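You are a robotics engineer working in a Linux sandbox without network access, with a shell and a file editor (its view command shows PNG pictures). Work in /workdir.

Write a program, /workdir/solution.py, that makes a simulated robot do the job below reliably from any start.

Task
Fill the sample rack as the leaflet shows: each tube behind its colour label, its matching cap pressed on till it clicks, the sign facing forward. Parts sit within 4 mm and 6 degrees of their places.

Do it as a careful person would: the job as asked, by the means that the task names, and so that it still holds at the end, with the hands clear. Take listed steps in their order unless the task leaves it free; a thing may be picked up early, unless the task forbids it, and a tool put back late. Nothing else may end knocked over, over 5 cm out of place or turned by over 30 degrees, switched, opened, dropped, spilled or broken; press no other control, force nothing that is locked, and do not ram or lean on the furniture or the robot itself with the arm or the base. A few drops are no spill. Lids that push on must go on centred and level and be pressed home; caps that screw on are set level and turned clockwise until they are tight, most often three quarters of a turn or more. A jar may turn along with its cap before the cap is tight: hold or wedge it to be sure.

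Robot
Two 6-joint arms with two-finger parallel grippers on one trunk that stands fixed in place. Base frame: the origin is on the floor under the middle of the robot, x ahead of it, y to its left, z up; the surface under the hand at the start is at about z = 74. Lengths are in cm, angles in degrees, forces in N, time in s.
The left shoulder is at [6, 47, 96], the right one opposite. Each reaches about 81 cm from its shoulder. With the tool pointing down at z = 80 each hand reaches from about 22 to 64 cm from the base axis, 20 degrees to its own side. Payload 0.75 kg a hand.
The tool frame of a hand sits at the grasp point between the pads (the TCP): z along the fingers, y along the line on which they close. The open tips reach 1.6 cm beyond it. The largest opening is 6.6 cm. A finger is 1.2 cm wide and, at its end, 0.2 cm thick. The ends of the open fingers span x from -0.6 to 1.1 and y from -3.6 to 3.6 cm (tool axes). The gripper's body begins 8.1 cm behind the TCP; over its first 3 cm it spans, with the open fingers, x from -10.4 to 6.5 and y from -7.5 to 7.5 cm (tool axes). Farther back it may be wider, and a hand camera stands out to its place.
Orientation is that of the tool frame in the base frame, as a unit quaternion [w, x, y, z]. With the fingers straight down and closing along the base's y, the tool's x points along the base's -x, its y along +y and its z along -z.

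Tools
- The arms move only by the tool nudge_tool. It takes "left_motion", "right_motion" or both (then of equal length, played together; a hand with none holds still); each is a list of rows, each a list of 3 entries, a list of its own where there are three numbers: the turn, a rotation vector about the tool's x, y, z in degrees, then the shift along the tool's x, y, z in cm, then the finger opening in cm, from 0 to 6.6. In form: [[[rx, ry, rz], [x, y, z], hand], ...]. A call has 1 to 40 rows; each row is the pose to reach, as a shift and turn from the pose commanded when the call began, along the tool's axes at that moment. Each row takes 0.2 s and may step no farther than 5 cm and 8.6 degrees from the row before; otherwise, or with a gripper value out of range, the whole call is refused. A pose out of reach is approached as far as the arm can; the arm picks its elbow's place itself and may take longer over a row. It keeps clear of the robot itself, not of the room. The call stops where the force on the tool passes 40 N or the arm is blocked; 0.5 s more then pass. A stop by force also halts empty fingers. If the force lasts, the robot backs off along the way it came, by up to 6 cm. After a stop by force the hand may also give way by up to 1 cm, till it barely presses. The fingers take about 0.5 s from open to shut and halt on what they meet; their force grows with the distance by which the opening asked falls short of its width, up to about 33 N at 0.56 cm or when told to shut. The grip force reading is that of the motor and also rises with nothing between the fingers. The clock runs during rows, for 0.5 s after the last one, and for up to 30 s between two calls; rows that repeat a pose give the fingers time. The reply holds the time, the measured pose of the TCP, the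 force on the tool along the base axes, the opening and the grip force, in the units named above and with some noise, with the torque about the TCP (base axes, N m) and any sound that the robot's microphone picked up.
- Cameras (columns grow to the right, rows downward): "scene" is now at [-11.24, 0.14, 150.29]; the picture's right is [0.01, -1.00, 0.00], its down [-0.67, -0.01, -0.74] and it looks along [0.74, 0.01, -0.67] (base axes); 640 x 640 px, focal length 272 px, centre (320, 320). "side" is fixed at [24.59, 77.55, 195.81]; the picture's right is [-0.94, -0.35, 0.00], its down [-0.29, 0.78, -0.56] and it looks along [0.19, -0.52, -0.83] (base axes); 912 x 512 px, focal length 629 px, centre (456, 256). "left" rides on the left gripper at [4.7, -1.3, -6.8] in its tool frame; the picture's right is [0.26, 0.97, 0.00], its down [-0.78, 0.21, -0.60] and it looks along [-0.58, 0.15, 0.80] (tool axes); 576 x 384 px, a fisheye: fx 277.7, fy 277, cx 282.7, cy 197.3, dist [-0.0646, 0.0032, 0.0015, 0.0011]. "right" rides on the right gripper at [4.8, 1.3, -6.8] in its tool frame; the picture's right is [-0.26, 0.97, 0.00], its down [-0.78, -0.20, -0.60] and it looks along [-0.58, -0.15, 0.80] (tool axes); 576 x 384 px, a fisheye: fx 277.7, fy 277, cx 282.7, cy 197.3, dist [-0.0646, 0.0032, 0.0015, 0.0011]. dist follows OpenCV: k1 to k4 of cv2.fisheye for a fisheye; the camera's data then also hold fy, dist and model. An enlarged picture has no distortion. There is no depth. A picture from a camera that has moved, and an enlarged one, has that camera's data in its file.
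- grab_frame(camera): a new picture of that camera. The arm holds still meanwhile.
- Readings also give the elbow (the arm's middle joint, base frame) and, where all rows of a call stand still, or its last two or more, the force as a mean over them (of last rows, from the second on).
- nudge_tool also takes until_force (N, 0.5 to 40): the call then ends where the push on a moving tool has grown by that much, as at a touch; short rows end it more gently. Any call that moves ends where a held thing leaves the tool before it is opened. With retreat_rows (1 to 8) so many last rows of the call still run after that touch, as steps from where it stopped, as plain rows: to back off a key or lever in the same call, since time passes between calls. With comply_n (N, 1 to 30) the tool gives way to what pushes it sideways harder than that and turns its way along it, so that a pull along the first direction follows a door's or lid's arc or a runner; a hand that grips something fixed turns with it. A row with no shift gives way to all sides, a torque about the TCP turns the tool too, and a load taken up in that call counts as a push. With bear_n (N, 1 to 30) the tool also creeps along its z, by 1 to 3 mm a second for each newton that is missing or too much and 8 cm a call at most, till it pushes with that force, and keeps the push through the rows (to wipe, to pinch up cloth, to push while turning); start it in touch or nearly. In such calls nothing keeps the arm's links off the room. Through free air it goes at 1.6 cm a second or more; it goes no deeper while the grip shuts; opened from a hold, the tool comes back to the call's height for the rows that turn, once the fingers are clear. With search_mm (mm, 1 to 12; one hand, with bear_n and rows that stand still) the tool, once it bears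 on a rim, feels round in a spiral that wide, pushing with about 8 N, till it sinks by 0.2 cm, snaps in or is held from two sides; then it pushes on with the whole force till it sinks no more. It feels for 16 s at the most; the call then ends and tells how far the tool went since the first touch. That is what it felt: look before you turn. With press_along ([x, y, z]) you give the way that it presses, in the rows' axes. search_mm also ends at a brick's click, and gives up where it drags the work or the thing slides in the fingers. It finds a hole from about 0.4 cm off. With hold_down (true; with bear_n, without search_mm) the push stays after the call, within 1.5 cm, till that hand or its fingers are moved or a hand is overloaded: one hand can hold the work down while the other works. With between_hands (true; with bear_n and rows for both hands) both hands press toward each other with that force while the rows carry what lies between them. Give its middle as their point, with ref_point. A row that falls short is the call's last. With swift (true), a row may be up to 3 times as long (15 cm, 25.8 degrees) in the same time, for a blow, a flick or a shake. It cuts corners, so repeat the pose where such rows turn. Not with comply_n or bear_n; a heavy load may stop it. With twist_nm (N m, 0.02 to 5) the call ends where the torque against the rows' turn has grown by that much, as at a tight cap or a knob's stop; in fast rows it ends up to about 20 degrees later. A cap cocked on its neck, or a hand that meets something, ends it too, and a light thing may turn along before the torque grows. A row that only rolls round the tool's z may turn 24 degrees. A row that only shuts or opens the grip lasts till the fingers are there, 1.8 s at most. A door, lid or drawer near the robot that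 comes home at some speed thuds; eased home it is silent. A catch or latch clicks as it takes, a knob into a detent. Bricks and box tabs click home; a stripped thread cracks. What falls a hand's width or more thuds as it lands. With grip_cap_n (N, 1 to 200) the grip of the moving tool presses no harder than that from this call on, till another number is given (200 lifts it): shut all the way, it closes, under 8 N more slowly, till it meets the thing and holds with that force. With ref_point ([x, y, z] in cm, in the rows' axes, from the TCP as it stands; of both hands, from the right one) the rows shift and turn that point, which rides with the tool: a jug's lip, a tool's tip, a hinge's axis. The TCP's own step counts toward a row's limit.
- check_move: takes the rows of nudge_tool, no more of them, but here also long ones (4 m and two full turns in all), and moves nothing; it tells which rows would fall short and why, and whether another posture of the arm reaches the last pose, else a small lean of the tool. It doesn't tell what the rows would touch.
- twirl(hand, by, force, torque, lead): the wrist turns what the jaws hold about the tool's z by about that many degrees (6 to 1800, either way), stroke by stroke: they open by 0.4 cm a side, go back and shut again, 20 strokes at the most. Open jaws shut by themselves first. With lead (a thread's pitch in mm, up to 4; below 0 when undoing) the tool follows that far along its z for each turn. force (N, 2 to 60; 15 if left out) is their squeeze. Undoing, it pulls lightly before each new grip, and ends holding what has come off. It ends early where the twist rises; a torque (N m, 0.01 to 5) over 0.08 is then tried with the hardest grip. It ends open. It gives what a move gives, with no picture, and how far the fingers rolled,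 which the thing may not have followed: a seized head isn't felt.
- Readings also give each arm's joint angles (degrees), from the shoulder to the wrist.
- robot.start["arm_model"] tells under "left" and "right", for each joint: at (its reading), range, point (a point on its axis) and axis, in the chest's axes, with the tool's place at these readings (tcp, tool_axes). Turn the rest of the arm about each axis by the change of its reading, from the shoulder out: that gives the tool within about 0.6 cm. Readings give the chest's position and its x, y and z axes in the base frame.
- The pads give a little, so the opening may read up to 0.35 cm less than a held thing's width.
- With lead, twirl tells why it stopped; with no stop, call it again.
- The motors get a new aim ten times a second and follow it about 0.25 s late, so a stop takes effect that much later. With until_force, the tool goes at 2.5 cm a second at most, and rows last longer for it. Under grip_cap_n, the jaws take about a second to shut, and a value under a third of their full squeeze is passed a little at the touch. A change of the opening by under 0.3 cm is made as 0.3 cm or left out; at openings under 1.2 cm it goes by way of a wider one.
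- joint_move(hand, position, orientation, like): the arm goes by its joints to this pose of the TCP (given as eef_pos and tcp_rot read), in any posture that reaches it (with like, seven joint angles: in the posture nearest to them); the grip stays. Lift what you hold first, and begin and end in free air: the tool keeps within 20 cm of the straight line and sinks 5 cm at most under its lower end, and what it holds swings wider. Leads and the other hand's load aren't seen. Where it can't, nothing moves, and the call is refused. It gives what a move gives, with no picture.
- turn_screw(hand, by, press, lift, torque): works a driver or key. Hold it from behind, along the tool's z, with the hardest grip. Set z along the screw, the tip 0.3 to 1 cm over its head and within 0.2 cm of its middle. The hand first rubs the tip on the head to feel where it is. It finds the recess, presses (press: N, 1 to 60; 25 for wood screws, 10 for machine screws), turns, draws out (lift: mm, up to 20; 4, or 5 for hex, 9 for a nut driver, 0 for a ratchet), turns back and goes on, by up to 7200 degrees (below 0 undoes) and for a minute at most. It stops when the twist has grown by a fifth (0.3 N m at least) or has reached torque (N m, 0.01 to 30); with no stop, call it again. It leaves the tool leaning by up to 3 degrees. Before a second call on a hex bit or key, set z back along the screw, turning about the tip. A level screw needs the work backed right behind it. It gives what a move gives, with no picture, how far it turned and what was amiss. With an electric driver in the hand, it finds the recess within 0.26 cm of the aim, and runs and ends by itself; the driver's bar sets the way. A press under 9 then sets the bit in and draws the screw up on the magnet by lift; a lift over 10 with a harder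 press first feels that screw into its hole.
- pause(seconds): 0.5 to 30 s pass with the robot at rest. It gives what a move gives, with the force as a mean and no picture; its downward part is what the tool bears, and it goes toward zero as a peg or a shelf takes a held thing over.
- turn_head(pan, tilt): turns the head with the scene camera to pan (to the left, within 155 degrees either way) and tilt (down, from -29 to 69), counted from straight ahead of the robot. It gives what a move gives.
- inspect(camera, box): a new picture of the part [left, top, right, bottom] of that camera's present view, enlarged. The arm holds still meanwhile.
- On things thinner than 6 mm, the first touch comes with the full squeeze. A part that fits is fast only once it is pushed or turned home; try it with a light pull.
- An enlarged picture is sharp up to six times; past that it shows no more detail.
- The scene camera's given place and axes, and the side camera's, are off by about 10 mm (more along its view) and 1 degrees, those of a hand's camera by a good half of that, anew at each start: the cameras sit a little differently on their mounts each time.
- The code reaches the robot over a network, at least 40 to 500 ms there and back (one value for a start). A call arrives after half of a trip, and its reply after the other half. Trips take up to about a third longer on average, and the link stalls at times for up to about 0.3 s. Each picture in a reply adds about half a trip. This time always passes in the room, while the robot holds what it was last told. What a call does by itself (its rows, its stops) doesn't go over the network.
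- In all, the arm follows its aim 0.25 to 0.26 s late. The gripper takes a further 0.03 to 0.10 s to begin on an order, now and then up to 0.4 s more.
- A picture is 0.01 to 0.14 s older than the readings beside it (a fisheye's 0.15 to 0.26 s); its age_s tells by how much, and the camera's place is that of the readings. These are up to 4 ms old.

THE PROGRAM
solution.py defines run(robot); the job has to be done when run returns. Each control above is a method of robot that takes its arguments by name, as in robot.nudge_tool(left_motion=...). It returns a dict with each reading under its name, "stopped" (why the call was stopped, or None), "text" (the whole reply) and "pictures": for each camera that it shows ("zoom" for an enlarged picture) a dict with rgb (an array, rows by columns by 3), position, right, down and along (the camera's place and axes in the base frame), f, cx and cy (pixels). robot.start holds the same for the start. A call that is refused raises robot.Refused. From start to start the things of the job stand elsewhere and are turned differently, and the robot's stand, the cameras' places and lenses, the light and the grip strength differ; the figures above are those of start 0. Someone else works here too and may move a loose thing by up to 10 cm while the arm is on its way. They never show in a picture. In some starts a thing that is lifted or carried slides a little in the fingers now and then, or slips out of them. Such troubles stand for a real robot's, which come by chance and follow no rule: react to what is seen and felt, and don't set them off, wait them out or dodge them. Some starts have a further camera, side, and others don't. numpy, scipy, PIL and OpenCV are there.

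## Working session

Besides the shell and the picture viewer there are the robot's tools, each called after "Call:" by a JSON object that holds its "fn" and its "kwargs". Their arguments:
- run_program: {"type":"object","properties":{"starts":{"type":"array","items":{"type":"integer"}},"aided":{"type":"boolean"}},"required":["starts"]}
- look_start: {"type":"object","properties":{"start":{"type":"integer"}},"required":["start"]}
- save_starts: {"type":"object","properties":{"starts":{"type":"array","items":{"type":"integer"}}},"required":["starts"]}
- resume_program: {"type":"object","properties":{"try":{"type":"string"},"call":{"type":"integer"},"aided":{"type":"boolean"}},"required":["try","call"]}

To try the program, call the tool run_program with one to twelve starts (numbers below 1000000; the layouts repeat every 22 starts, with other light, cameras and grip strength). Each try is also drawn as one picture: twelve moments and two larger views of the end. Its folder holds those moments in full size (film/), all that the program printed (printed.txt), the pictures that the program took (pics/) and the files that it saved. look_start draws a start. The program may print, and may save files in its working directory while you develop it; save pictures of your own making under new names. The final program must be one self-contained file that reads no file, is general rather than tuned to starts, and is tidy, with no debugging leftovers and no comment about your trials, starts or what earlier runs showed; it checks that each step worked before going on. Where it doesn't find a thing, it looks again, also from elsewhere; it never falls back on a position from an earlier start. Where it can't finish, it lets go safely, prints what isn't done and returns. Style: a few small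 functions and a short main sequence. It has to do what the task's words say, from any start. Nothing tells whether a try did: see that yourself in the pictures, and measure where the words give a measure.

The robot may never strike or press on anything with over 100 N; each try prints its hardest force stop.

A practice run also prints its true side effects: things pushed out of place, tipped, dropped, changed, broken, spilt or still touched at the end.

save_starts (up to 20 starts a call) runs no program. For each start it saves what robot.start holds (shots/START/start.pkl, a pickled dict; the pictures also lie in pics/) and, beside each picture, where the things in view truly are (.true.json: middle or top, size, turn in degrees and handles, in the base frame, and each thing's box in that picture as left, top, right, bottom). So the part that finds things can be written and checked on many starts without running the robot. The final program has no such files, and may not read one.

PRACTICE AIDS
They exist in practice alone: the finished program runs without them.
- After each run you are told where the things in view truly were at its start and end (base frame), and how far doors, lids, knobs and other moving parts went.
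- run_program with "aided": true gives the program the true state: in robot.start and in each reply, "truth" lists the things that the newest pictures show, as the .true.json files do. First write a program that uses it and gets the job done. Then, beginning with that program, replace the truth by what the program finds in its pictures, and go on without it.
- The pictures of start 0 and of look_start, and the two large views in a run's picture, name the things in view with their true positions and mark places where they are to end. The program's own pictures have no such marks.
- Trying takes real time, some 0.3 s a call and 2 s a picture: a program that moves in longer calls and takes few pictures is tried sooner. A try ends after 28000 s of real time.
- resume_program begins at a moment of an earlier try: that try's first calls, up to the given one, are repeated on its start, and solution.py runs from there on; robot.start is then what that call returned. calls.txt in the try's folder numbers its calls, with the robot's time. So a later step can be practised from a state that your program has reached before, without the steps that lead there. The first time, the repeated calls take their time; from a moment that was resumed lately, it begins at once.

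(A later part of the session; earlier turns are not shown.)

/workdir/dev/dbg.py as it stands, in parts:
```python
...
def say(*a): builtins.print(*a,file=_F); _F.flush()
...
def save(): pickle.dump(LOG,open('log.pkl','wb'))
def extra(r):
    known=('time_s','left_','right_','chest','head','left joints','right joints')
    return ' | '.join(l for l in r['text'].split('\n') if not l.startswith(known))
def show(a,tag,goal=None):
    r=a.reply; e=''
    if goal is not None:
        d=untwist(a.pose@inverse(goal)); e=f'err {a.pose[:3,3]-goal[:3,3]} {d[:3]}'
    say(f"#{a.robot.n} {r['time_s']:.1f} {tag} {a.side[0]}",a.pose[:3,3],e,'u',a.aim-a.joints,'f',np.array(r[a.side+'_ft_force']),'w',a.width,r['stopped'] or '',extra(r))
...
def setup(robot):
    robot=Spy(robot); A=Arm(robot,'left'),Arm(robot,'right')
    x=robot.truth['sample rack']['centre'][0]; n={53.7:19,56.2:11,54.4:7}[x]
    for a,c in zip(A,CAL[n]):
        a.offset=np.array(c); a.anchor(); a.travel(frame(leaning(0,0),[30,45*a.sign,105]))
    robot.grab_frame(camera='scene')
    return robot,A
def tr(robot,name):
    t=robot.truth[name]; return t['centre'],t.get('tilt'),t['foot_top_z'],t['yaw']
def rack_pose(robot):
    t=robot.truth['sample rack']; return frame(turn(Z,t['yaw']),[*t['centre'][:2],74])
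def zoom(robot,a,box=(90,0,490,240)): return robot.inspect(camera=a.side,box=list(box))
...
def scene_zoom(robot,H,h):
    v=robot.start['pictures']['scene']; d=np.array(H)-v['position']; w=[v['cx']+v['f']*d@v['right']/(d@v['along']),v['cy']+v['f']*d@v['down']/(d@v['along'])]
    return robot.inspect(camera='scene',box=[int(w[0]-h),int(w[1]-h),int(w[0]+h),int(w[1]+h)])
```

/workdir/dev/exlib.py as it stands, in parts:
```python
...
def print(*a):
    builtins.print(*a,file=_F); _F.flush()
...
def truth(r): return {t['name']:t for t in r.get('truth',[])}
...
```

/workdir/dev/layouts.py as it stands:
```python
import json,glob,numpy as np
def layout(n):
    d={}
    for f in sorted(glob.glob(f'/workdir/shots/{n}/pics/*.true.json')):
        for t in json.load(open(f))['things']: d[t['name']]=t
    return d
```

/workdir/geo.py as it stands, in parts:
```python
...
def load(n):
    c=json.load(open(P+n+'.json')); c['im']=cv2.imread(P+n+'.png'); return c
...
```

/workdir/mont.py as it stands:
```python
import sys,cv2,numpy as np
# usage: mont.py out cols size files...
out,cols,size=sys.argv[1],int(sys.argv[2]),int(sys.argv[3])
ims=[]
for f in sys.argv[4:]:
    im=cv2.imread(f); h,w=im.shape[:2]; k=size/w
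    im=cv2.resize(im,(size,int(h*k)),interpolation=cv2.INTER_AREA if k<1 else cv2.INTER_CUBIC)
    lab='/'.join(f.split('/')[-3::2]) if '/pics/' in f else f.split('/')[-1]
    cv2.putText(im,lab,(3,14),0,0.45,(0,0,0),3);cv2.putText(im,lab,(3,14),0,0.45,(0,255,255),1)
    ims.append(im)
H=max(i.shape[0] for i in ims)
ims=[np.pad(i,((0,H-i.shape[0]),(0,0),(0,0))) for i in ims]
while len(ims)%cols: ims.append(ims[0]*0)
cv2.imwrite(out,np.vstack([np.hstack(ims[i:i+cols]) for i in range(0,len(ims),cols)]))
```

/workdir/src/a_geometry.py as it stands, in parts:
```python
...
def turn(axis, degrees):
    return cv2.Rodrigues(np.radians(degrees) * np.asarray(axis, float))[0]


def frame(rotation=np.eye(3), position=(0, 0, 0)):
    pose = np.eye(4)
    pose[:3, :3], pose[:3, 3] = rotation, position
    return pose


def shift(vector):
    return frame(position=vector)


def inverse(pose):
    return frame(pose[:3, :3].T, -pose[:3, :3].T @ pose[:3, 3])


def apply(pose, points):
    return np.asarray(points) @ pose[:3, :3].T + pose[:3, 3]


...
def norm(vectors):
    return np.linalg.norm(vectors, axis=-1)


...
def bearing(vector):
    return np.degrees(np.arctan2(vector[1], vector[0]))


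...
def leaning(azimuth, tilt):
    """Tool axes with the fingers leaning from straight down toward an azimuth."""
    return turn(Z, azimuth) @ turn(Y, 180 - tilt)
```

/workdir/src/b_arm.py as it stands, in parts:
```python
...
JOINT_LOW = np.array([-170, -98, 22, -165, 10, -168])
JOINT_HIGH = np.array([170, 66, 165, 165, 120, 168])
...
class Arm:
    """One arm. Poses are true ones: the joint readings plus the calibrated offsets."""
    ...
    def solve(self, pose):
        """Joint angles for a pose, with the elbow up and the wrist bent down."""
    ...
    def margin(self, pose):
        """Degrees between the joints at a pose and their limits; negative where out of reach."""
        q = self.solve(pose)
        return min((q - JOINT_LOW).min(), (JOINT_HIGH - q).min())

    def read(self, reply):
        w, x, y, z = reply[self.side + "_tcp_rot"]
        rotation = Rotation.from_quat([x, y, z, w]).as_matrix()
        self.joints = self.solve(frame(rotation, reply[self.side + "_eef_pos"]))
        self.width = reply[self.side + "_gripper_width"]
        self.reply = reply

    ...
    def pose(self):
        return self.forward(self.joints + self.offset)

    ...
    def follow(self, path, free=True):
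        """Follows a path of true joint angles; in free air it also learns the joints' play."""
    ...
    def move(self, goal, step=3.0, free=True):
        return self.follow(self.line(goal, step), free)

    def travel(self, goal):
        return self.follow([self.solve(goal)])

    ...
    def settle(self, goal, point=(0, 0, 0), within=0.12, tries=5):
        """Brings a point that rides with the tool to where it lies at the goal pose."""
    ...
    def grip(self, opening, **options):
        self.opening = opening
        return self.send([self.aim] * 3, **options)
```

View /workdir/v/lay.png

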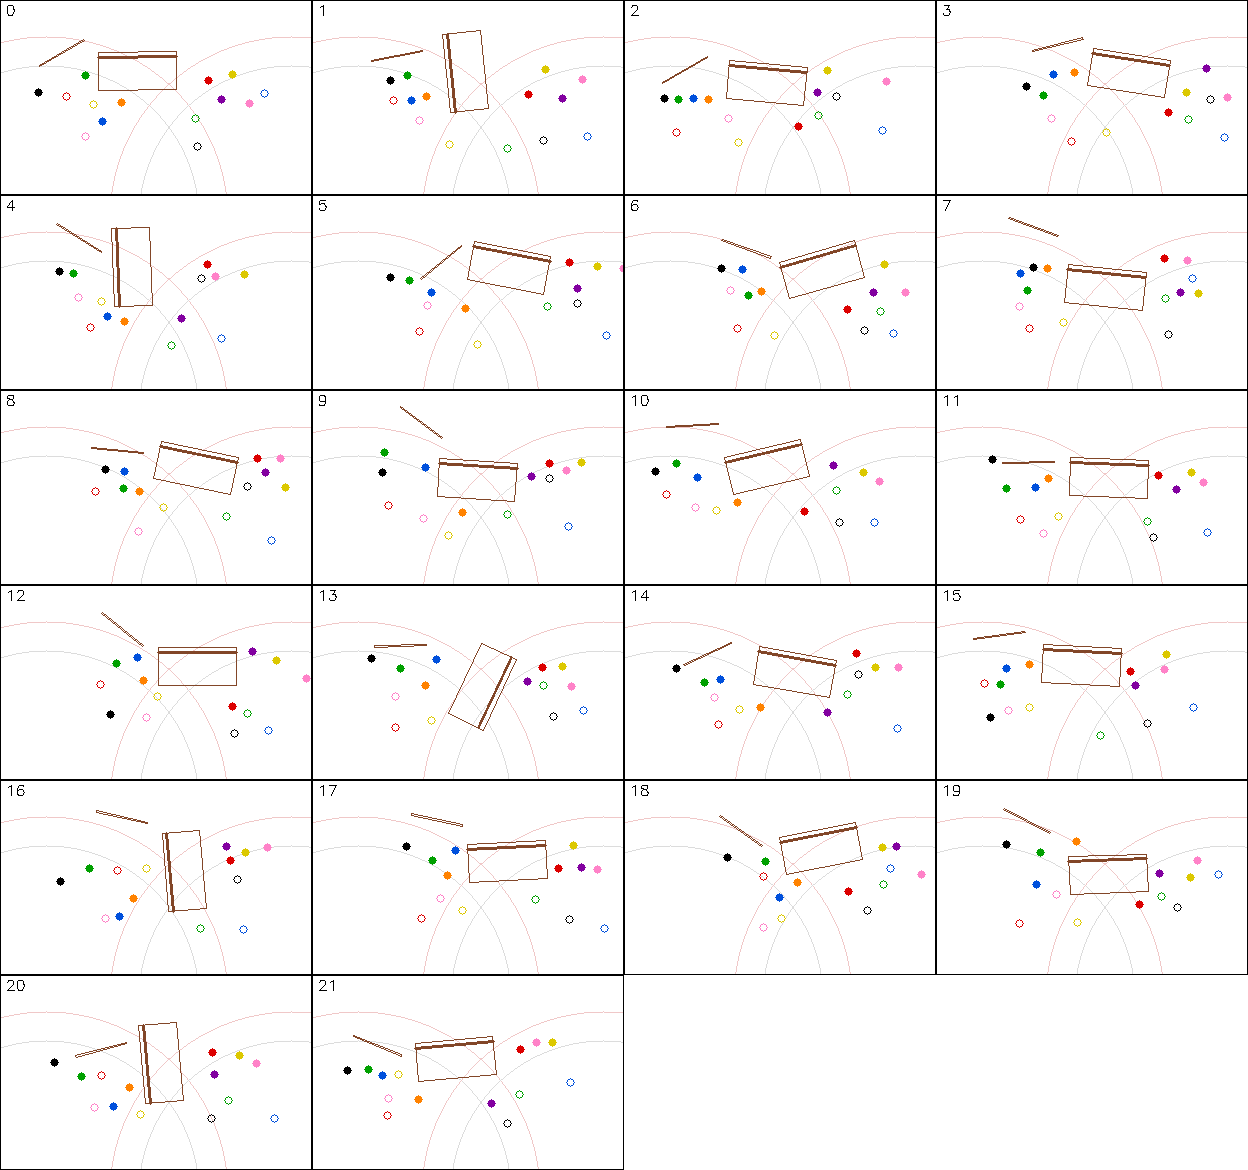

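```bash
cd /workdir && cat > dev/off.py <<'EOF'
import sys,pickle,types; sys.path.insert(0,'/workdir/dev')
from layouts import layout
exec(open('/workdir/src/a_geometry.py').read()+open('/workdir/src/b_arm.py').read())
np.set_printoptions(precision=2,suppress=True,linewidth=220)
_r=types.SimpleNamespace(start=pickle.load(open('/workdir/shots/0/start.pkl','rb')))
L,R=Arm(_r,'left'),Arm(_r,'right')
def about(p,R): return shift(p)@frame(R)@shift(-np.array(p))
EOF
cat > m2.py <<'EOF'
exec(open('dev/off.py').read())
t=layout(7)['header sign']; print(t); S=frame(turn(Z,t['yaw']),[*t['centre'][:2],74])
print(apply(inverse(S),L.shoulder))
def tool(al,be,lean,w,flip,x=0):
    top=apply(about([0,-2,0],turn(X,al)),[x,.25,10])
    return S@frame(turn(X,be)@turn(Y,180-lean),top)@shift([0,-w/2,1.3])@frame(turn(Z,flip))@shift([-.2,0,0])
for flip in (0,180):
  for b in (40,45,50,55,60):
    print(flip,b,L.solve(tool(0,b,0,6,flip)),L.solve(shift([0,0,5])@tool(0,b,0,6,flip)@shift([0,0,-4])))
for n in range(22):
    t=layout(n)['header sign']; S=frame(turn(Z,t['yaw']),[*t['centre'][:2],74]); print(n,t['centre'],t['yaw'],apply(inverse(S),L.shoulder))
import json; print(_r.start['arm_model']['left'])
EOF
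python3 m2.py
```

```text
{'name': 'header sign', 'centre': [77.7, 27.5, 79.2], 'size': [20.0, 0.5, 9.5], 'yaw': -111.0, 'tilt': 0, 'foot_top_z': [74.5, 84.0], 'box': [514, 112, 529, 203]}
[  7.49 -73.93  22.  ]
0 40 [ 14.06  72.94  22.21   6.28  45.23 -99.76] [  13.75   55.     42.38    6.82   43.05 -100.56]
0 45 [  13.94   67.88   34.95    9.25   32.73 -102.81] [  13.59   51.86   51.43    9.82   32.33 -103.58]
0 50 [  13.83   65.8    41.9    14.08   23.14 -107.61] [  13.43   50.1    58.1    15.11   22.76 -108.86]
0 55 [  13.73   64.95   46.58   23.78   14.9  -117.24] [  13.3    49.3    63.18   26.57   14.21 -120.3 ]
0 60 [  13.65   64.95   49.74   49.24    8.41 -142.62] [  13.17   49.27   67.04   60.      7.83 -153.7 ]
180 40 [13.68 73.45 21.17  6.56 45.8  79.8 ] [13.36 55.19 42.02  7.16 43.27 78.9 ]
180 45 [13.56 68.11 34.47  9.68 33.03 76.59] [13.18 52.01 51.14 10.3  32.53 75.75]
180 50 [13.44 65.98 41.53 14.69 23.42 71.6 ] [13.02 50.23 57.84 15.8  22.99 70.26]
180 55 [13.34 65.11 46.26 24.62 15.2  61.73] [12.88 49.42 62.95 27.54 14.49 58.53]
180 60 [13.25 65.09 49.44 49.84  8.79 36.61] [12.75 49.38 66.81 60.46  8.21 25.65]
0 [69.6, 41.2, 79.2] -59.0 [-37.73 -51.53  22.  ]
1 [68.5, 32.2, 79.2] -79.0 [-26.45 -58.53  22.  ]
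2 [63.1, 41.5, 79.2] -60.0 [-33.31 -46.7   22.  ]
3 [72.8, 18.2, 79.2] -76.0 [-44.1  -57.85  22.  ]
4 [73.4, 34.5, 79.2] -122.0 [ 25.12 -63.78  22.  ]
5 [64.0, 15.3, 79.2] -51.0 [-61.14 -25.13  22.  ]
6 [69.4, 17.9, 79.2] -110.0 [ -5.66 -69.53  22.  ]
7 [77.7, 27.5, 79.2] -111.0 [  7.49 -73.93  22.  ]
8 [66.7, 19.9, 79.2] -96.0 [-20.61 -63.2   22.  ]
9 [77.4, 23.0, 79.2] -127.0 [ 23.8  -71.47  22.  ]
10 [76.3, 38.8, 79.2] -87.0 [-11.87 -69.77  22.  ]
11 [62.0, 29.5, 79.2] -89.0 [-18.47 -55.69  22.  ]
12 [72.8, 17.9, 79.2] -129.0 [ 19.42 -70.23  22.  ]
13 [66.7, 30.9, 79.2] -88.0 [-18.21 -60.1   22.  ]
14 [63.6, 32.8, 79.2] -65.0 [-37.21 -46.2   22.  ]
15 [70.5, 40.7, 79.2] -82.0 [-15.22 -63.    22.  ]
16 [75.6, 18.1, 79.2] -103.0 [-12.5  -74.32  22.  ]
17 [74.6, 16.9, 79.2] -102.0 [-15.18 -73.36  22.  ]
18 [70.4, 20.1, 79.2] -126.0 [ 16.09 -67.91  22.  ]
19 [74.3, 30.1, 79.2] -118.0 [ 17.14 -68.24  22.  ]
20 [61.2, 26.1, 79.2] -75.0 [-34.47 -47.91  22.  ]
21 [62.8, 39.8, 79.2] -112.0 [ 14.6  -55.36  22.  ]
{'at': [51.66, 15.14, 0.0, 76.22, 0.04, 89.18, 51.49], 'range': [[-175.0, 175.0], [-104.0, 70.0], [0.0, 0.0], [2.0, 178.0], [-175.0, 175.0], [-105.0, 126.0], [-175.0, 175.0]], 'point': [[6.0, 47.0, -4.8], [6.0, 47.0, 0.0], [6.0, 47.0, 0.0], [14.43, 36.35, 27.4], [26.83, 20.67, 26.93], [33.03, 12.82, 26.69], [32.97, 12.9, 16.22]], 'axis': [[0.0, 0.0, -1.0], [0.7843, 0.6204, 0.0], [0.0, 0.0, 0.0], [0.7843, 0.6204, 0.0], [-0.6202, 0.7841, 0.0237], [0.7843, 0.6204, -0.0007], [0.0064, -0.0069, 1.0]], 'slides': [False, False, False, False, False, False, False], 'tcp': [32.91, 12.96, 6.72], 'tool_axes': [[-1.0, 0.0021, 0.0056], [0.0021, 1.0, 0.0069], [-0.0056, 0.0069, -1.0]]}
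```

```bash
cd /workdir && cat > dev/e9.py <<'EOF'
def plan(L,S):
    def tool(al,be,lean,w,flip,x):
        top=apply(about([0,-2,0],turn(X,al)),[x,.25,10])
        return S@frame(turn(X,be)@turn(Y,180-lean),top)@shift([0,-w/2,1.3])@frame(turn(Z,flip))@shift([-.2,0,0])
    best=None
    for flip in (0,180):
      for lean in (-18,18):
        for x in (0,):
          al=next((a for a in range(0,60) if L.margin(tool(a,a,lean,.5,flip,x))>0 and L.margin(tool(a,a,lean,.5,flip,x)@shift([0,0,-4]))>0),None)
          be=next((b for b in range(0,65) if L.margin(tool(0,b,lean/3,6,flip,x))>0 and L.margin(shift([0,0,5])@tool(0,b,lean/3,6,flip,x)@shift([0,0,-4]))>0),None)
          if al is not None and be is not None and (best is None or al<best[0]): best=al,be,flip,lean,x
    return tool,best
def run(robot):
    robot,(L,R)=setup(robot); name='header sign'
    t=robot.truth[name]; S=frame(turn(Z,t['yaw']),[*t['centre'][:2],74])
    def state(tag): show(L,tag); say('    ',tr(robot,name))
    tool,(al,be,flip,lean,x)=plan(L,S); say(al,be,flip,lean,x); l0=lean/3
    def look(): zoom(robot,L,(90,40,490,380)); scene_zoom(robot,t['centre'],45)
    G=tool(0,be,l0,6,flip,x); L.opening=6.6; L.travel(shift([-8,0,14])@G); L.move(shift([0,0,1])@G@shift([0,0,-5])); L.move(G,1); state('at'); look(); say(L.joints)
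    for k,w in ((1/3,4.8),(2/3,3.2),(1,1.8)):
        L.opening=w; L.move(tool(al*k,be+(al-be)*k,l0+(lean-l0)*k,w,flip,x),.7); state('tip'); say(L.joints)
    look(); L.opening=0; L.move(tool(al,al,lean,.5,flip,x)); L.grip(0); state('shut'); look()
    up=S[:3,:3]@turn(X,al)@Z; P=L.pose
    for i in (1.5,3,5): L.move(shift(up*i)@P,.7,False); state('lift')
    look()
    G=frame(turn(Z,-90)@turn(Y,180-lean)@turn(Z,flip),[42,45,100]); L.move(shift([-10,0,6])@L.pose); L.travel(G); state('near'); robot.grab_frame(camera='left'); scene_zoom(robot,[42,45,95],60); scene_zoom(robot,t['centre'],45)
    if al<5:
        L.move(shift([0,0,-16.2])@G); L.grip(5); L.move(G); L.grip(0)
        G=S@frame(turn(X,45)@turn(Y,180),[0,-3.5,2]); L.travel(shift([0,0,14])@G); L.move(shift([0,0,0])@G); L.move(shift(S[:3,1]*9)@G,1,False); state('pushed'); L.move(shift([-5,0,15])@L.pose)
    save()
EOF
cat > m2.py <<'EOF'
exec(open('dev/off.py').read()); exec(open('dev/e9.py').read())
JOINT_HIGH[1]=68.5; JOINT_LOW[2]=20
for n in range(22):
    t=layout(n)['header sign']; S=frame(turn(Z,t['yaw']),[*t['centre'][:2],74]); print(n,apply(inverse(S),L.shoulder),plan(L,S)[1])
EOF
python3 m2.py
```

```text
0 [-37.73 -51.53  22.  ] (2, 6, 0, 18, 0)
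1 [-26.45 -58.53  22.  ] (5, 7, 0, 18, 0)
2 [-33.31 -46.7   22.  ] (0, 0, 0, 18, 0)
3 [-44.1  -57.85  22.  ] None
4 [ 25.12 -63.78  22.  ] (15, 18, 0, -18, 0)
5 [-61.14 -25.13  22.  ] None
6 [ -5.66 -69.53  22.  ] (20, 23, 0, 18, 0)
7 [  7.49 -73.93  22.  ] (30, 45, 0, -18, 0)
8 [-20.61 -63.2   22.  ] (11, 13, 0, 18, 0)
9 [ 23.8  -71.47  22.  ] None
10 [-11.87 -69.77  22.  ] (21, 27, 0, 18, 0)
11 [-18.47 -55.69  22.  ] (0, 0, 0, 18, 0)
12 [ 19.42 -70.23  22.  ] (25, 36, 0, -18, 0)
13 [-18.21 -60.1   22.  ] (3, 3, 0, 18, 0)
14 [-37.21 -46.2   22.  ] (0, 0, 0, 18, 0)
15 [-15.22 -63.    22.  ] (8, 9, 0, 18, 0)
16 [-12.5  -74.32  22.  ] (32, 57, 180, 18, 0)
17 [-15.18 -73.36  22.  ] (31, 51, 0, 18, 0)
18 [ 16.09 -67.91  22.  ] (19, 23, 0, -18, 0)
19 [ 17.14 -68.24  22.  ] (20, 25, 0, -18, 0)
20 [-34.47 -47.91  22.  ] (0, 0, 0, 18, 0)
21 [ 14.6  -55.36  22.  ] (0, 0, 0, -18, 0)
```

```bash
cd /workdir && sed -i 's/for lean in (-18,18):/for lean in (12,):/; s/for x in (0,):/for x in (0,3,6):/' dev/e9.py && sed -i 's/^JOINT_LOW = .*/JOINT_LOW = np.array([-170, -98, 20, -165, 10, -168])/; s/^JOINT_HIGH = .*/JOINT_HIGH = np.array([170, 68.5, 165, 165, 120, 168])/' src/b_arm.py && python3 m2.py && cat src/a_geometry.py src/b_arm.py dev/dbg.py dev/e9.py > solution.py
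```

```text
0 [-37.73 -51.53  22.  ] (4, 7, 180, 12, 0)
1 [-26.45 -58.53  22.  ] (6, 8, 0, 12, 0)
2 [-33.31 -46.7   22.  ] (0, 0, 0, 12, 0)
3 [-44.1  -57.85  22.  ] None
4 [ 25.12 -63.78  22.  ] (17, 16, 0, 12, 6)
5 [-61.14 -25.13  22.  ] None
6 [ -5.66 -69.53  22.  ] (20, 23, 0, 12, 0)
7 [  7.49 -73.93  22.  ] (30, 42, 0, 12, 6)
8 [-20.61 -63.2   22.  ] (11, 13, 180, 12, 0)
9 [ 23.8  -71.47  22.  ] (33, 46, 0, 12, 6)
10 [-11.87 -69.77  22.  ] (21, 27, 0, 12, 0)
11 [-18.47 -55.69  22.  ] (0, 0, 0, 12, 0)
12 [ 19.42 -70.23  22.  ] (27, 32, 0, 12, 6)
13 [-18.21 -60.1   22.  ] (4, 4, 0, 12, 0)
14 [-37.21 -46.2   22.  ] (0, 0, 0, 12, 0)
15 [-15.22 -63.    22.  ] (8, 9, 180, 12, 0)
16 [-12.5  -74.32  22.  ] (32, 56, 0, 12, 0)
17 [-15.18 -73.36  22.  ] (30, 51, 0, 12, 0)
18 [ 16.09 -67.91  22.  ] (20, 20, 0, 12, 6)
19 [ 17.14 -68.24  22.  ] (21, 22, 0, 12, 6)
20 [-34.47 -47.91  22.  ] (0, 0, 0, 12, 0)
21 [ 14.6  -55.36  22.  ] (0, 0, 0, 12, 0)
```

Call:
{"fn": "run_program", "kwargs": {"starts": [7,19,11], "aided": true}}

```text
start 7: the program ran to its end; ended at 35 s after 29 calls; force stops 0; side effects: bt sign is still touched; picture: runs/017_start7/film.png
truly, at the start (base frame, cm): sample rack middle [54.4, -0.1, 79.9], turned -96.0 degrees; black button tube middle [62.2, 27.5, 78.8], turned -89.0 degrees; red button tube middle [65.6, -22.7, 78.8], turned -66.0 degrees; blue button tube middle [59.7, 32.5, 78.8], turned -76.0 degrees; yellow button tube middle [52.1, -36.1, 78.8], turned 3.0 degrees; green button tube middle [53.4, 29.8, 78.8], turned -119.0 degrees; pink button tube middle [65.0, -31.7, 78.8], turned 16.0 degrees; orange button tube middle [61.6, 22.1, 78.8], turned -118.0 degrees; purple button tube middle [52.5, -29.0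, 78.8], turned -114.0 degrees; header sign middle [77.7, 27.5, 79.2], turned -111.0 degrees; black tube cap middle [36.4, -24.4, 75.0], turned 117.0 degrees; red tube cap middle [38.5, 28.9, 75.0], turned -15.0 degrees; blue tube cap middle [57.8, -33.6, 75.0], turned -7.0 degrees; yellow tube cap middle [41.0, 16.0, 75.0], turned -83.0 degrees; green tube cap middle [50.2, -23.2, 75.0], turned 107.0 degrees; pink tube cap middle [47.1, 32.7, 75.0], turned -16.0 degrees
truly, at the end (base frame, cm): sample rack middle [54.4, -0.1, 79.9], turned -96.0 degrees; black button tube middle [62.1, 27.6, 78.8], turned -89.0 degrees; red button tube middle [65.6, -22.7, 78.8], turned -66.0 degrees; blue button tube middle [59.7, 32.5, 78.8], turned -76.0 degrees; yellow button tube middle [52.1, -36.1, 78.8], turned 3.0 degrees; green button tube middle [53.4, 29.8, 78.8], turned -119.0 degrees; pink button tube middle [65.0, -31.7, 78.8], turned 16.0 degrees; orange button tube middle [61.6, 22.1, 78.8], turned -118.0 degrees; purple button tube middle [52.5, -29.0, 78.8], turned -114.0 degrees; header sign middle [42.3, 51.9, 97.3], turned -90.0 degrees; black tube cap middle [36.4, -24.4, 75.0], turned 117.0 degrees; red tube cap middle [38.5, 28.9, 75.0], turned -15.0 degrees; blue tube cap middle [57.8, -33.6, 75.0], turned -7.0 degrees; yellow tube cap middle [41.0, 16.0, 75.0], turned -83.0 degrees; green tube cap middle [50.2, -23.2, 75.0], turned 107.0 degrees; pink tube cap middle [47.1, 32.7, 75.0], turned -16.0 degrees

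start 19: the program ran to its end; ended at 32 s after 29 calls; force stops 0; side effects: bt sign is still touched; picture: runs/017_start19/film.png
truly, at the start (base frame, cm): sample rack middle [53.7, -1.3, 79.9], turned -88.0 degrees; black button tube middle [65.3, 37.8, 78.8], turned -74.0 degrees; red button tube middle [42.0, -13.3, 78.8], turned -108.0 degrees; blue button tube middle [49.9, 26.4, 78.8], turned -68.0 degrees; yellow button tube middle [52.6, -32.8, 78.8], turned 135.0 degrees; green button tube middle [62.2, 24.7, 78.8], turned -76.0 degrees; pink button tube middle [59.1, -35.6, 78.8], turned -93.0 degrees; orange button tube middle [66.2, 11.0, 78.8], turned -108.0 degrees; purple button tube middle [54.2, -20.8, 78.8], turned -60.0 degrees; header sign middle [74.3, 30.1, 79.2], turned -118.0 degrees; black tube cap middle [41.1, -27.8, 75.0], turned 75.0 degrees; red tube cap middle [34.8, 32.7, 75.0], turned -13.0 degrees; blue tube cap middle [53.7, -43.8, 75.0], turned 167.0 degrees; yellow tube cap middle [35.1, 10.4, 75.0], turned -120.0 degrees; green tube cap middle [45.1, -21.6, 75.0], turned 68.0 degrees; pink tube cap middle [45.9, 18.6, 75.0], turned -166.0 degrees
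truly, at the end (base frame, cm): sample rack middle [53.7, -1.3, 79.9], turned -88.0 degrees; black button tube middle [65.3, 37.8, 78.8], turned -74.0 degrees; red button tube middle [42.0, -13.3, 78.8], turned -108.0 degrees; blue button tube middle [49.9, 26.4, 78.8], turned -68.0 degrees; yellow button tube middle [52.6, -32.8, 78.8], turned 135.0 degrees; green button tube middle [57.2, 26.4, 75.4], turned -109.0 degrees; pink button tube middle [59.1, -35.6, 78.8], turned -93.0 degrees; orange button tube middle [66.2, 11.0, 78.8], turned -108.0 degrees; purple button tube middle [54.2, -20.8, 78.8], turned -60.0 degrees; header sign middle [42.3, 51.2, 96.7], turned -90.0 degrees; black tube cap middle [41.1, -27.8, 75.0], turned 75.0 degrees; red tube cap middle [34.8, 32.7, 75.0], turned -13.0 degrees; blue tube cap middle [53.7, -43.8, 75.0], turned 167.0 degrees; yellow tube cap middle [35.1, 10.4, 75.0], turned -120.0 degrees; green tube cap middle [45.1, -21.6, 75.0], turned 68.0 degrees; pink tube cap middle [45.9, 18.6, 75.0], turned -166.0 degrees

start 11: the program ran to its end; ended at 60 s after 37 calls; force stops 2, the hardest at 40 N; side effects: none; picture: runs/017_start11/film.png
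truly, at the start (base frame, cm): sample rack middle [56.2, -1.5, 79.9], turned -92.0 degrees; black button tube middle [63.2, 43.3, 78.8], turned -76.0 degrees; red button tube middle [57.3, -20.4, 78.8], turned -95.0 degrees; blue button tube middle [52.6, 26.6, 78.8], turned -88.0 degrees; yellow button tube middle [58.3, -33.3, 78.8], turned -83.0 degrees; green button tube middle [52.1, 37.8, 78.8], turned -121.0 degrees; pink button tube middle [54.6, -37.8, 78.8], turned -3.0 degrees; orange button tube middle [55.8, 21.9, 78.8], turned -104.0 degrees; purple button tube middle [51.7, -27.4, 78.8], turned -110.0 degrees; header sign middle [62.0, 29.5, 79.2], turned -89.0 degrees; black tube cap middle [33.2, -18.6, 75.0], turned 107.0 degrees; red tube cap middle [40.1, 32.4, 75.0], turned -48.0 degrees; blue tube cap middle [35.3, -39.5, 75.0], turned -145.0 degrees; yellow tube cap middle [41.5, 17.8, 75.0], turned -104.0 degrees; green tube cap middle [39.6, -16.2, 75.0], turned 67.0 degrees; pink tube cap middle [34.8, 23.6, 75.0], turned 131.0 degrees
truly, at the end (base frame, cm): sample rack middle [56.2, -1.5, 79.9], turned -92.0 degrees; black button tube middle [63.2, 43.3, 78.8], turned -76.0 degrees; red button tube middle [57.3, -20.4, 78.8], turned -95.0 degrees; blue button tube middle [52.2, 21.4, 75.4], turned -5.0 degrees; yellow button tube middle [58.3, -33.3, 78.8], turned -83.0 degrees; green button tube middle [52.1, 37.8, 78.8], turned -121.0 degrees; pink button tube middle [54.6, -37.8, 78.8], turned -3.0 degrees; orange button tube middle [55.8, 21.9, 78.8], turned -104.0 degrees; purple button tube middle [51.7, -27.4, 78.8], turned -110.0 degrees; header sign middle [62.0, 28.8, 79.2], turned -89.0 degrees; black tube cap middle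 [33.2, -18.6, 75.0], turned 107.0 degrees; red tube cap middle [40.1, 32.4, 75.0], turned -48.0 degrees; blue tube cap middle [35.3, -39.5, 75.0], turned -145.0 degrees; yellow tube cap middle [41.5, 17.8, 75.0], turned -104.0 degrees; green tube cap middle [39.6, -16.2, 75.0], turned 67.0 degrees; pink tube cap middle [34.8, 23.6, 75.0], turned 131.0 degrees
```

```bash
cd /workdir && for s in 7 19 11; do cat runs/017_start$s/out.txt | cut -c1-230; done; ls runs/017_start7/pics | grep png
```

```text
30 42 0 12 6
#8 15.7 at l [74.99 21.97 83.35]  u [ 0.32  0.96  0.1  -0.5   0.04  0.9 ] f [-17.4   7.5  11.9] w 6.61  
     ([77.7, 27.5, 79.2], 0, [74.5, 84.0], -111.0)
[  19.29   67.01   32.42    7.21   37.27 -100.25]
#11 18.3 tip l [73.03 22.6  82.23]  u [-0.13 -2.2  -0.96  0.39  0.72 -0.39] f [11.1 -4.2 -1.5] w 4.82  
     ([77.1, 27.8, 79.3], 9, [74.6, 84.1], -111.0)
[  18.64   64.52   37.22   10.14   41.03 -102.19]
#12 20.1 tip l [71.5  23.01 81.58]  u [-0.06 -2.77 -1.23 -0.07  0.59 -0.05] f [ 8.1 -2.1 -5.9] w 3.22  
     ([75.7, 28.3, 79.6], 24, [75.2, 84.1], -112.0)
[  17.72   64.28   37.18   13.59   47.19 -104.62]
#13 21.7 tip l [70.35 23.43 81.71]  u [-0.08 -3.16 -0.73  0.32  0.11  0.05] f [ 4.3 -0.4 -6.4] w 1.82  
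     ([74.3, 28.9, 79.5], 39, [75.7, 83.4], -112.0)
[  16.93   64.3    35.72   15.41   53.35 -105.88]
#17 24.5 shut l [71.   23.31 82.17]  u [-0.05 -0.62  0.07 -0.   -0.42 -0.08] f [-23.4   7.    2.2] w 0.39  
     ([74.2, 29.2, 79.6], 29, [75.3, 83.9], -110.0)
#20 26.5 lift l [70.27 23.5  83.11]  u [-0.07 -2.97 -0.96  0.09  0.19 -0.09] f [30.1 -8.6 -4.3] w 0.39  
     ([73.4, 29.3, 80.6], 29, [76.3, 84.9], -110.0)
#21 28.1 lift l [69.64 23.86 84.47]  u [-0.07 -3.07 -0.59  0.07 -0.05  0.01] f [28.  -8.5 -4.1] w 0.39  
     ([72.8, 29.7, 81.9], 29, [77.6, 86.2], -110.0)
#22 30.0 lift l [68.81 24.14 86.14]  u [-0.03 -3.43  0.06  0.17 -0.26 -0.17] f [27.1 -7.5 -3.4] w 0.39  
     ([72.0, 30.0, 83.6], 29, [79.3, 87.9], -110.0)
#26 34.6 near l [ 42.47  44.99 100.  ]  u [-0.14 -2.47  0.15 -0.12  0.46  0.39] f [12.6 -0.6 -0.7] w 0.39  
     ([42.4, 51.9, 97.3], 1, [92.5, 102.2], -90.0)
21 22 0 12 6
#8 15.2 at l [69.5  25.79 81.66]  u [ 0.24  0.33 -2.38 -0.08  0.79  0.47] f [-22.9   6.2   1.3] w 6.6  
     ([74.3, 30.1, 79.2], 0, [74.5, 84.0], -118.0)
[  14.79   66.38   27.18   13.23   65.31 -104.35]
#11 17.0 tip l [68.68 26.02 81.89]  u [-0.21 -2.87 -0.65  0.42  0.17 -0.34] f [28.6 -7.6 -4.1] w 4.8  
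     ([74.0, 30.3, 79.2], 6, [74.5, 84.0], -118.0)
[  13.92   64.39   30.65   16.39   65.74 -106.41]
#12 18.3 tip l [68.32 26.01 82.23]  u [-0.29 -3.11 -0.46  0.46  0.28 -0.31] f [ 8.9 -3.  -3.6] w 3.2  
     ([73.5, 30.5, 79.2], 7, [74.5, 84.0], -123.0)
[  13.19   63.64   31.75   19.38   66.34 -108.54]
#13 19.7 tip l [67.87 26.33 82.73]  u [-0.18 -3.08 -0.14  0.47  0.04 -0.3 ] f [28.6 -5.9 -3.4] w 1.81  
     ([73.0, 30.7, 79.2], 6, [74.5, 84.0], -129.0)
[  12.17   62.37   33.6    22.41   67.06 -110.76]
#17 22.2 shut l [68.3  26.05 82.98]  u [ 0.21  0.59 -2.45 -0.09  0.55  0.69] f [-23.3   4.6   0.7] w 0.38  
     ([72.9, 31.0, 79.9], 21, [75.2, 84.6], -118.0)
#20 24.0 lift l [67.68 26.28 84.12]  u [-0.19 -2.65 -1.59  0.05  0.58  0.03] f [29.6 -6.4 -2.4] w 0.38  
     ([72.3, 31.2, 81.0], 21, [76.4, 85.7], -118.0)
#21 25.6 lift l [67.19 26.61 85.53]  u [-0.23 -2.99 -0.74 -0.05  0.34  0.12] f [27.4 -5.9 -2.8] w 0.38  
     ([71.7, 31.5, 82.4], 21, [77.7, 87.1], -118.0)
#22 27.3 lift l [66.63 26.99 87.44]  u [-0.2  -3.31  0.08  0.08 -0.21 -0.32] f [28.3 -5.9 -2. ] w 0.38  
     ([71.2, 31.9, 84.3], 21, [79.6, 89.1], -118.0)
#26 31.5 near l [ 42.29  44.88 100.31]  u [-0.47 -1.97 -0.08 -0.06  0.5  -0.23] f [12.5 -0.3  0.9] w 0.38  
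     ([42.3, 51.1, 96.8], 1, [91.9, 101.6], -90.0)
0 0 0 12 0
#8 16.8 at l [60.25 28.76 85.33]  u [ 0.07  1.93  0.76 -0.05  0.49  0.51] f [10.7 -3.  19.9] w 6.61  
     ([62.5, 28.8, 79.2], 7, [74.4, 83.9], -89.0)
[ 15.7   47.9   54.51   7.49  75.32 -73.54]
#11 19.8 tip l [60.81 28.62 85.47]  u [-0.28  2.45  0.04 -0.17  0.62  0.49] f [-17.5   4.   16.2] w 4.84  
     ([62.3, 28.6, 79.2], 5, [74.4, 84.0], -89.0)
[ 14.7   48.74  52.86  10.42  75.52 -74.89]
#12 21.8 tip l [61.46 28.69 85.56]  u [-0.39  2.98  0.56  0.02  0.3  -0.14] f [-19.1   3.4  20.9] w 3.28  
     ([62.2, 28.7, 79.2], 3, [74.4, 84.0], -89.0)
[ 13.69  50.21  50.12  12.76  76.72 -75.75]
#13 24.0 tip l [62.1  28.81 85.65]  u [-0.19  3.83  0.38 -0.49  0.56 -0.02] f [-22.6   4.2  25.2] w 1.82  
     ([62.2, 28.7, 79.2], 3, [74.4, 84.0], -89.0)
[ 12.38  51.24  48.38  15.97  77.   -77.66]
#17 27.9 shut l [62.5  28.79 85.69]  u [-0.1   4.64 -0.03 -0.73  0.54  0.02] f [-22.9   4.2  29.9] w 0.0  
     ([62.0, 28.7, 79.2], 0, [74.5, 84.0], -89.0)
#20 30.8 lift l [62.08 29.06 86.59]  u [-0.16 -2.99 -0.7   0.21  0.09  0.02] f [-3.7 -0.2 -6.5] w 0.0  
     ([62.0, 28.8, 79.2], 0, [74.5, 84.0], -89.0)
#21 32.9 lift l [62.03 29.04 87.93]  u [-0.06 -3.08 -0.87  0.04  0.11  0.08] f [-2.9 -1.3 -6.9] w 0.0  
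     ([62.0, 28.8, 79.2], 0, [74.5, 84.0], -89.0)
#22 35.1 lift l [62.   29.02 90.  ]  u [-0.07 -3.04 -0.81 -0.03 -0.14  0.16] f [-2.7 -0.2 -7.2] w 0.0  
     ([62.0, 28.8, 79.2], 0, [74.5, 84.0], -89.0)
#26 40.3 near l [ 41.93  45.04 100.03]  u [-0.44 -2.05  0.36  0.39  0.13 -0.7 ] f [13.5 -0.2  1.4] w 0.0  
     ([62.0, 28.8, 79.2], 0, [74.5, 84.0], -89.0)
#36 57.7 pushed l [58.47 29.64 75.34]  u [0. 0. 0. 0. 0. 0.] f [ 3.7 -0.7 -1.2] w 0.0 stopped in row 4 (left hand): the force on the tool passed its limit at 40 N (the readings are from after the stop); the commanded pose is now t
     ([62.0, 28.8, 79.2], 0, [74.5, 84.0], -89.0)
000_left.png
000_right.png
000_scene.png
000_side.png
006_scene.png
011_zoom.png
012_zoom.png
017_zoom.png
018_zoom.png
021_zoom.png
022_zoom.png
027_zoom.png
028_zoom.png
032_left.png
033_zoom.png
034_zoom.png
```

View /workdir/runs/017_start7/film.png

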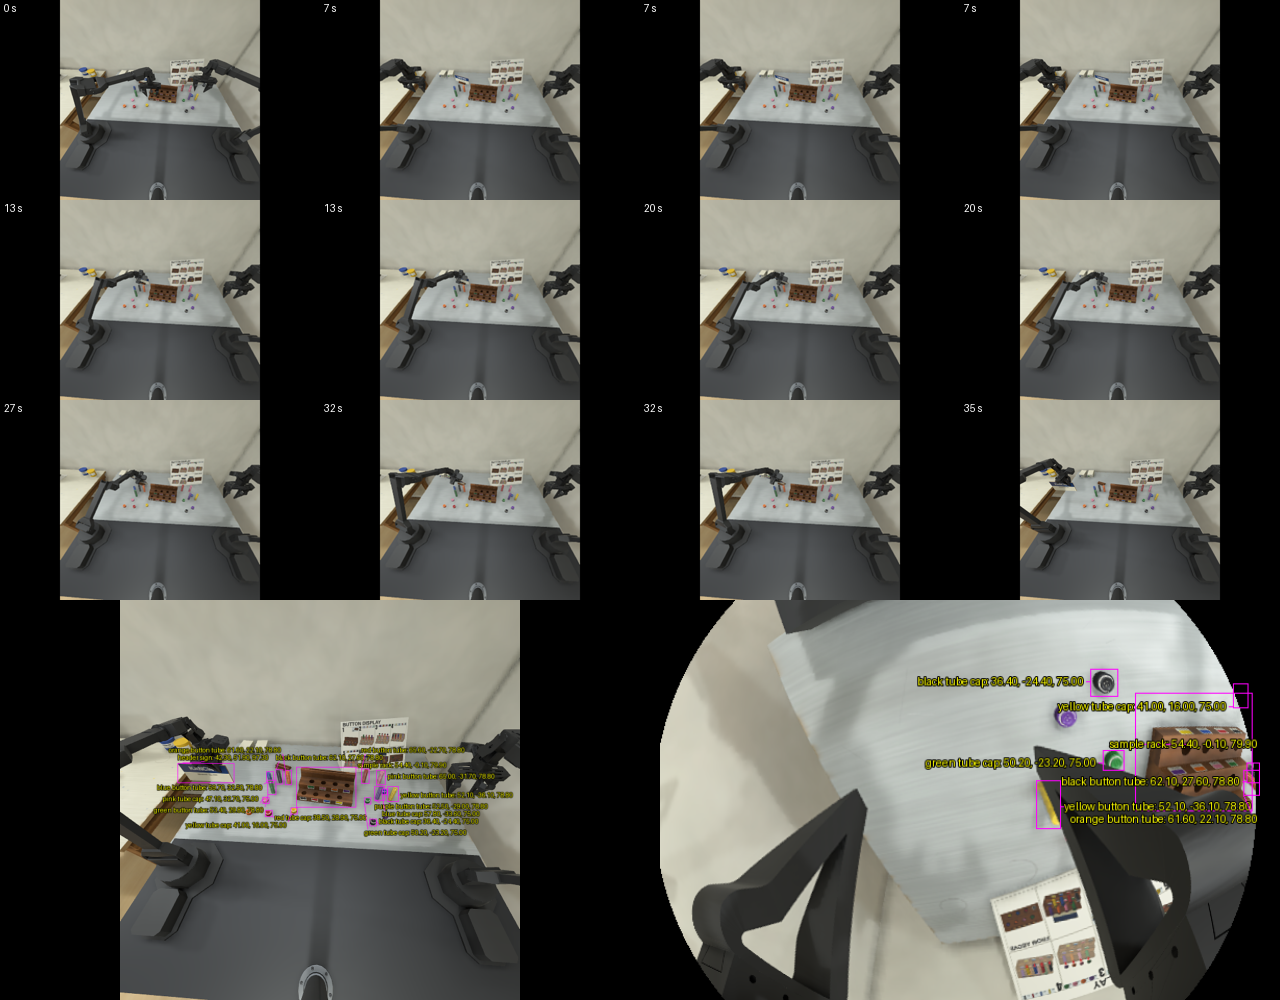

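```bash
cd /workdir && python3 mont.py v/m.png 5 300 runs/017_start7/pics/0{12,18,22,28,34}_zoom.png runs/017_start7/pics/0{11,17,21,27}_zoom.png runs/017_start7/pics/032_left.png runs/017_start19/pics/0{12,18,22,28,34}_zoom.png; cat runs/017_start11/calls.txt | tail -12 | cut -c1-200
```

```text
26 40.3 s nudge_tool
27 40.6 s grab_frame
28 41.0 s inspect
29 41.5 s inspect
30 44.3 s nudge_tool
31 46.1 s nudge_tool
32 48.6 s nudge_tool
33 50.4 s nudge_tool
34 54.0 s nudge_tool
35 56.2 s nudge_tool
36 57.7 s nudge_tool
37 60.1 s nudge_tool
```

View /workdir/v/m.png

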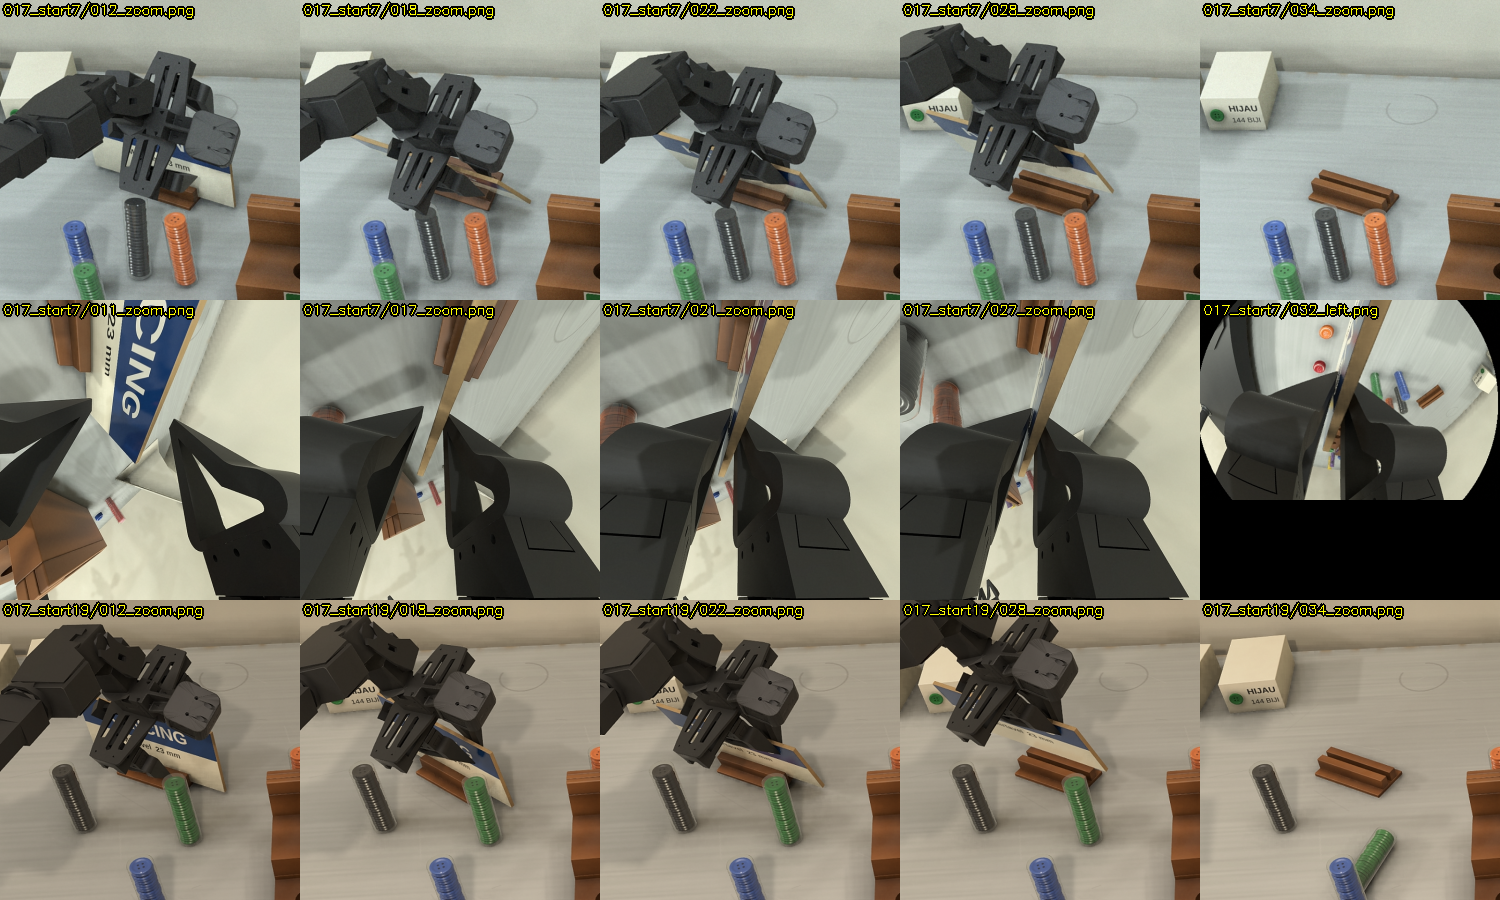

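```bash
cd /workdir && cat > dev/e10.py <<'EOF'
def run(robot):
    robot,(L,R)=setup(robot); name='blue button tube'
    rack=rack_pose(robot)
    c=np.array(robot.truth[name]['centre']); p=np.r_[c[:2],82]
    def pick(p,at,op):
        G=frame(leaning(bearing(p-L.shoulder),22),p)@shift(-np.array(at))
        L.opening=op; L.travel(shift([0,0,16])@G); L.move(shift([0,0,4])@G); zoom(robot,L); L.move(G,1); L.settle(G); show(L,'at',G); zoom(robot,L)
        L.grip(0); show(L,'shut',G); zoom(robot,L); return G
    G=pick(p,[.2,0,.3],5)
    hold=inverse(L.pose)@shift([*robot.truth[name]['centre'][:2],74])
    L.move(shift([0,0,14])@G); zoom(robot,L); say(tr(robot,name))
    H=apply(rack,[-11.375,-4.5,3.6]); az=bearing(H-L.shoulder); spin=turn(Z,az-bearing(p-L.shoulder))
    u=turn(Z,az)@X; v=turn(Z,az)@Y
    def tool(pos,R=np.eye(3)): return frame(R@spin,pos)@inverse(hold)
    L.travel(tool(H+[0,0,8]))
    def state(tag):
        foot=(L.pose@hold)[:3,3]-H; t=tr(robot,name)
        say(f'#{robot.n}',tag,'foot',np.array([foot@u,foot@v,foot[2]]),'true',np.array([(t[0]-H)@u,(t[0]-H)@v]),t[1],round(t[2][0]-H[2],2),L.width,L.reply['stopped'] or '',extra(L.reply))
    def glide(keys):
        path=[]
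        for (p0,a0),(p1,a1) in zip(keys,keys[1:]):
            n=int(max(norm(p1-p0)/.25,abs(a1-a0)/2))+1
            path+=[L.solve(tool(p0+(p1-p0)*k,turn(u,-(a0+(a1-a0)*k)))) for k in np.arange(1,n+1)/n]
        L.follow(path,False)
    def tilt_in(P,s,th,deep):
        K=turn(u,-th); A=P+s*.45*v
        L.move(tool(A+2.5*Z,K)); L.move(tool(A+.9*Z,K),1); L.settle(tool(A+.9*Z,K),hold[:3,3]); state('hover')
        glide([(A+.9*Z,th),(A-.4*Z,th),(P-s*.5*v-.5*Z,th)]); state('slid')
        glide([(P-s*.5*v-.5*Z,th),(P-s*.5*v-.7*Z,0),(P-deep*Z,0)]); state('level')
    offs=((0,0),(.3,0),(-.3,0),(0,.3),(0,-.3),(.2,.2),(-.2,-.2),(0,0))
    for du,dv in offs:
        say('--',du,dv); P=H+u*du+v*dv
        tilt_in(P,-1,12,2.2)
        L.move(tool(H+[0,0,3]),1,False); state('out'); zoom(robot,L)
    tilt_in(H,-1,12,2.6)
    L.grip(4.5); state('open'); L.move(shift([0,0,6])@L.pose); state('up'); zoom(robot,L)
    H=np.r_[apply(rack,[-11.375,-4.5,0])[:2],84.5]; say(H,tr(robot,name))
    name='yellow tube cap'; p=np.r_[robot.truth[name]['centre'][:2],75.0]
    G=pick(p,[.3,0,.95],5.2); say(tr(robot,name))
    hold=inverse(L.pose)@shift([*robot.truth[name]['centre'][:2],74]); spin=turn(Z,az-bearing(p-L.shoulder))
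    L.move(shift([0,0,16])@G); zoom(robot,L); say(tr(robot,name))
    L.travel(tool(H+[0,0,5]))
    for du,dv in offs:
        say('--',du,dv); P=H+u*du+v*dv
        tilt_in(P,1,12,1.1); say('   tube',tr(robot,'blue button tube')); zoom(robot,L,(160,40,440,320))
        L.move(tool(H+[0,0,2]),1,False); state('out'); zoom(robot,L,(160,40,440,320))
    save()
EOF
cat src/a_geometry.py src/b_arm.py dev/dbg.py dev/e10.py > solution.py
cat > m2.py <<'EOF'
exec(open('dev/off.py').read())
for n in (19,11):
    t=layout(n)['sample rack']; H=apply(frame(turn(Z,t['yaw']),[*t['centre'][:2],74]),[-11.375,-4.5,3.6]); az=bearing(H-L.shoulder)
    for th in (0,12): print(L.solve(frame(turn(turn(Z,az)@X,-th),H)@frame(leaning(az,22),[0,0,10])))
EOF
python3 m2.py
```

```text
[40.91 33.36 79.47 -0.   45.17  0.  ]
[ 34.03  34.52  78.7   18.75  47.31 -14.95]
[38.73 38.15 70.85  0.   49.    0.  ]
[ 32.18  39.3   70.02  17.57  50.92 -12.96]
```

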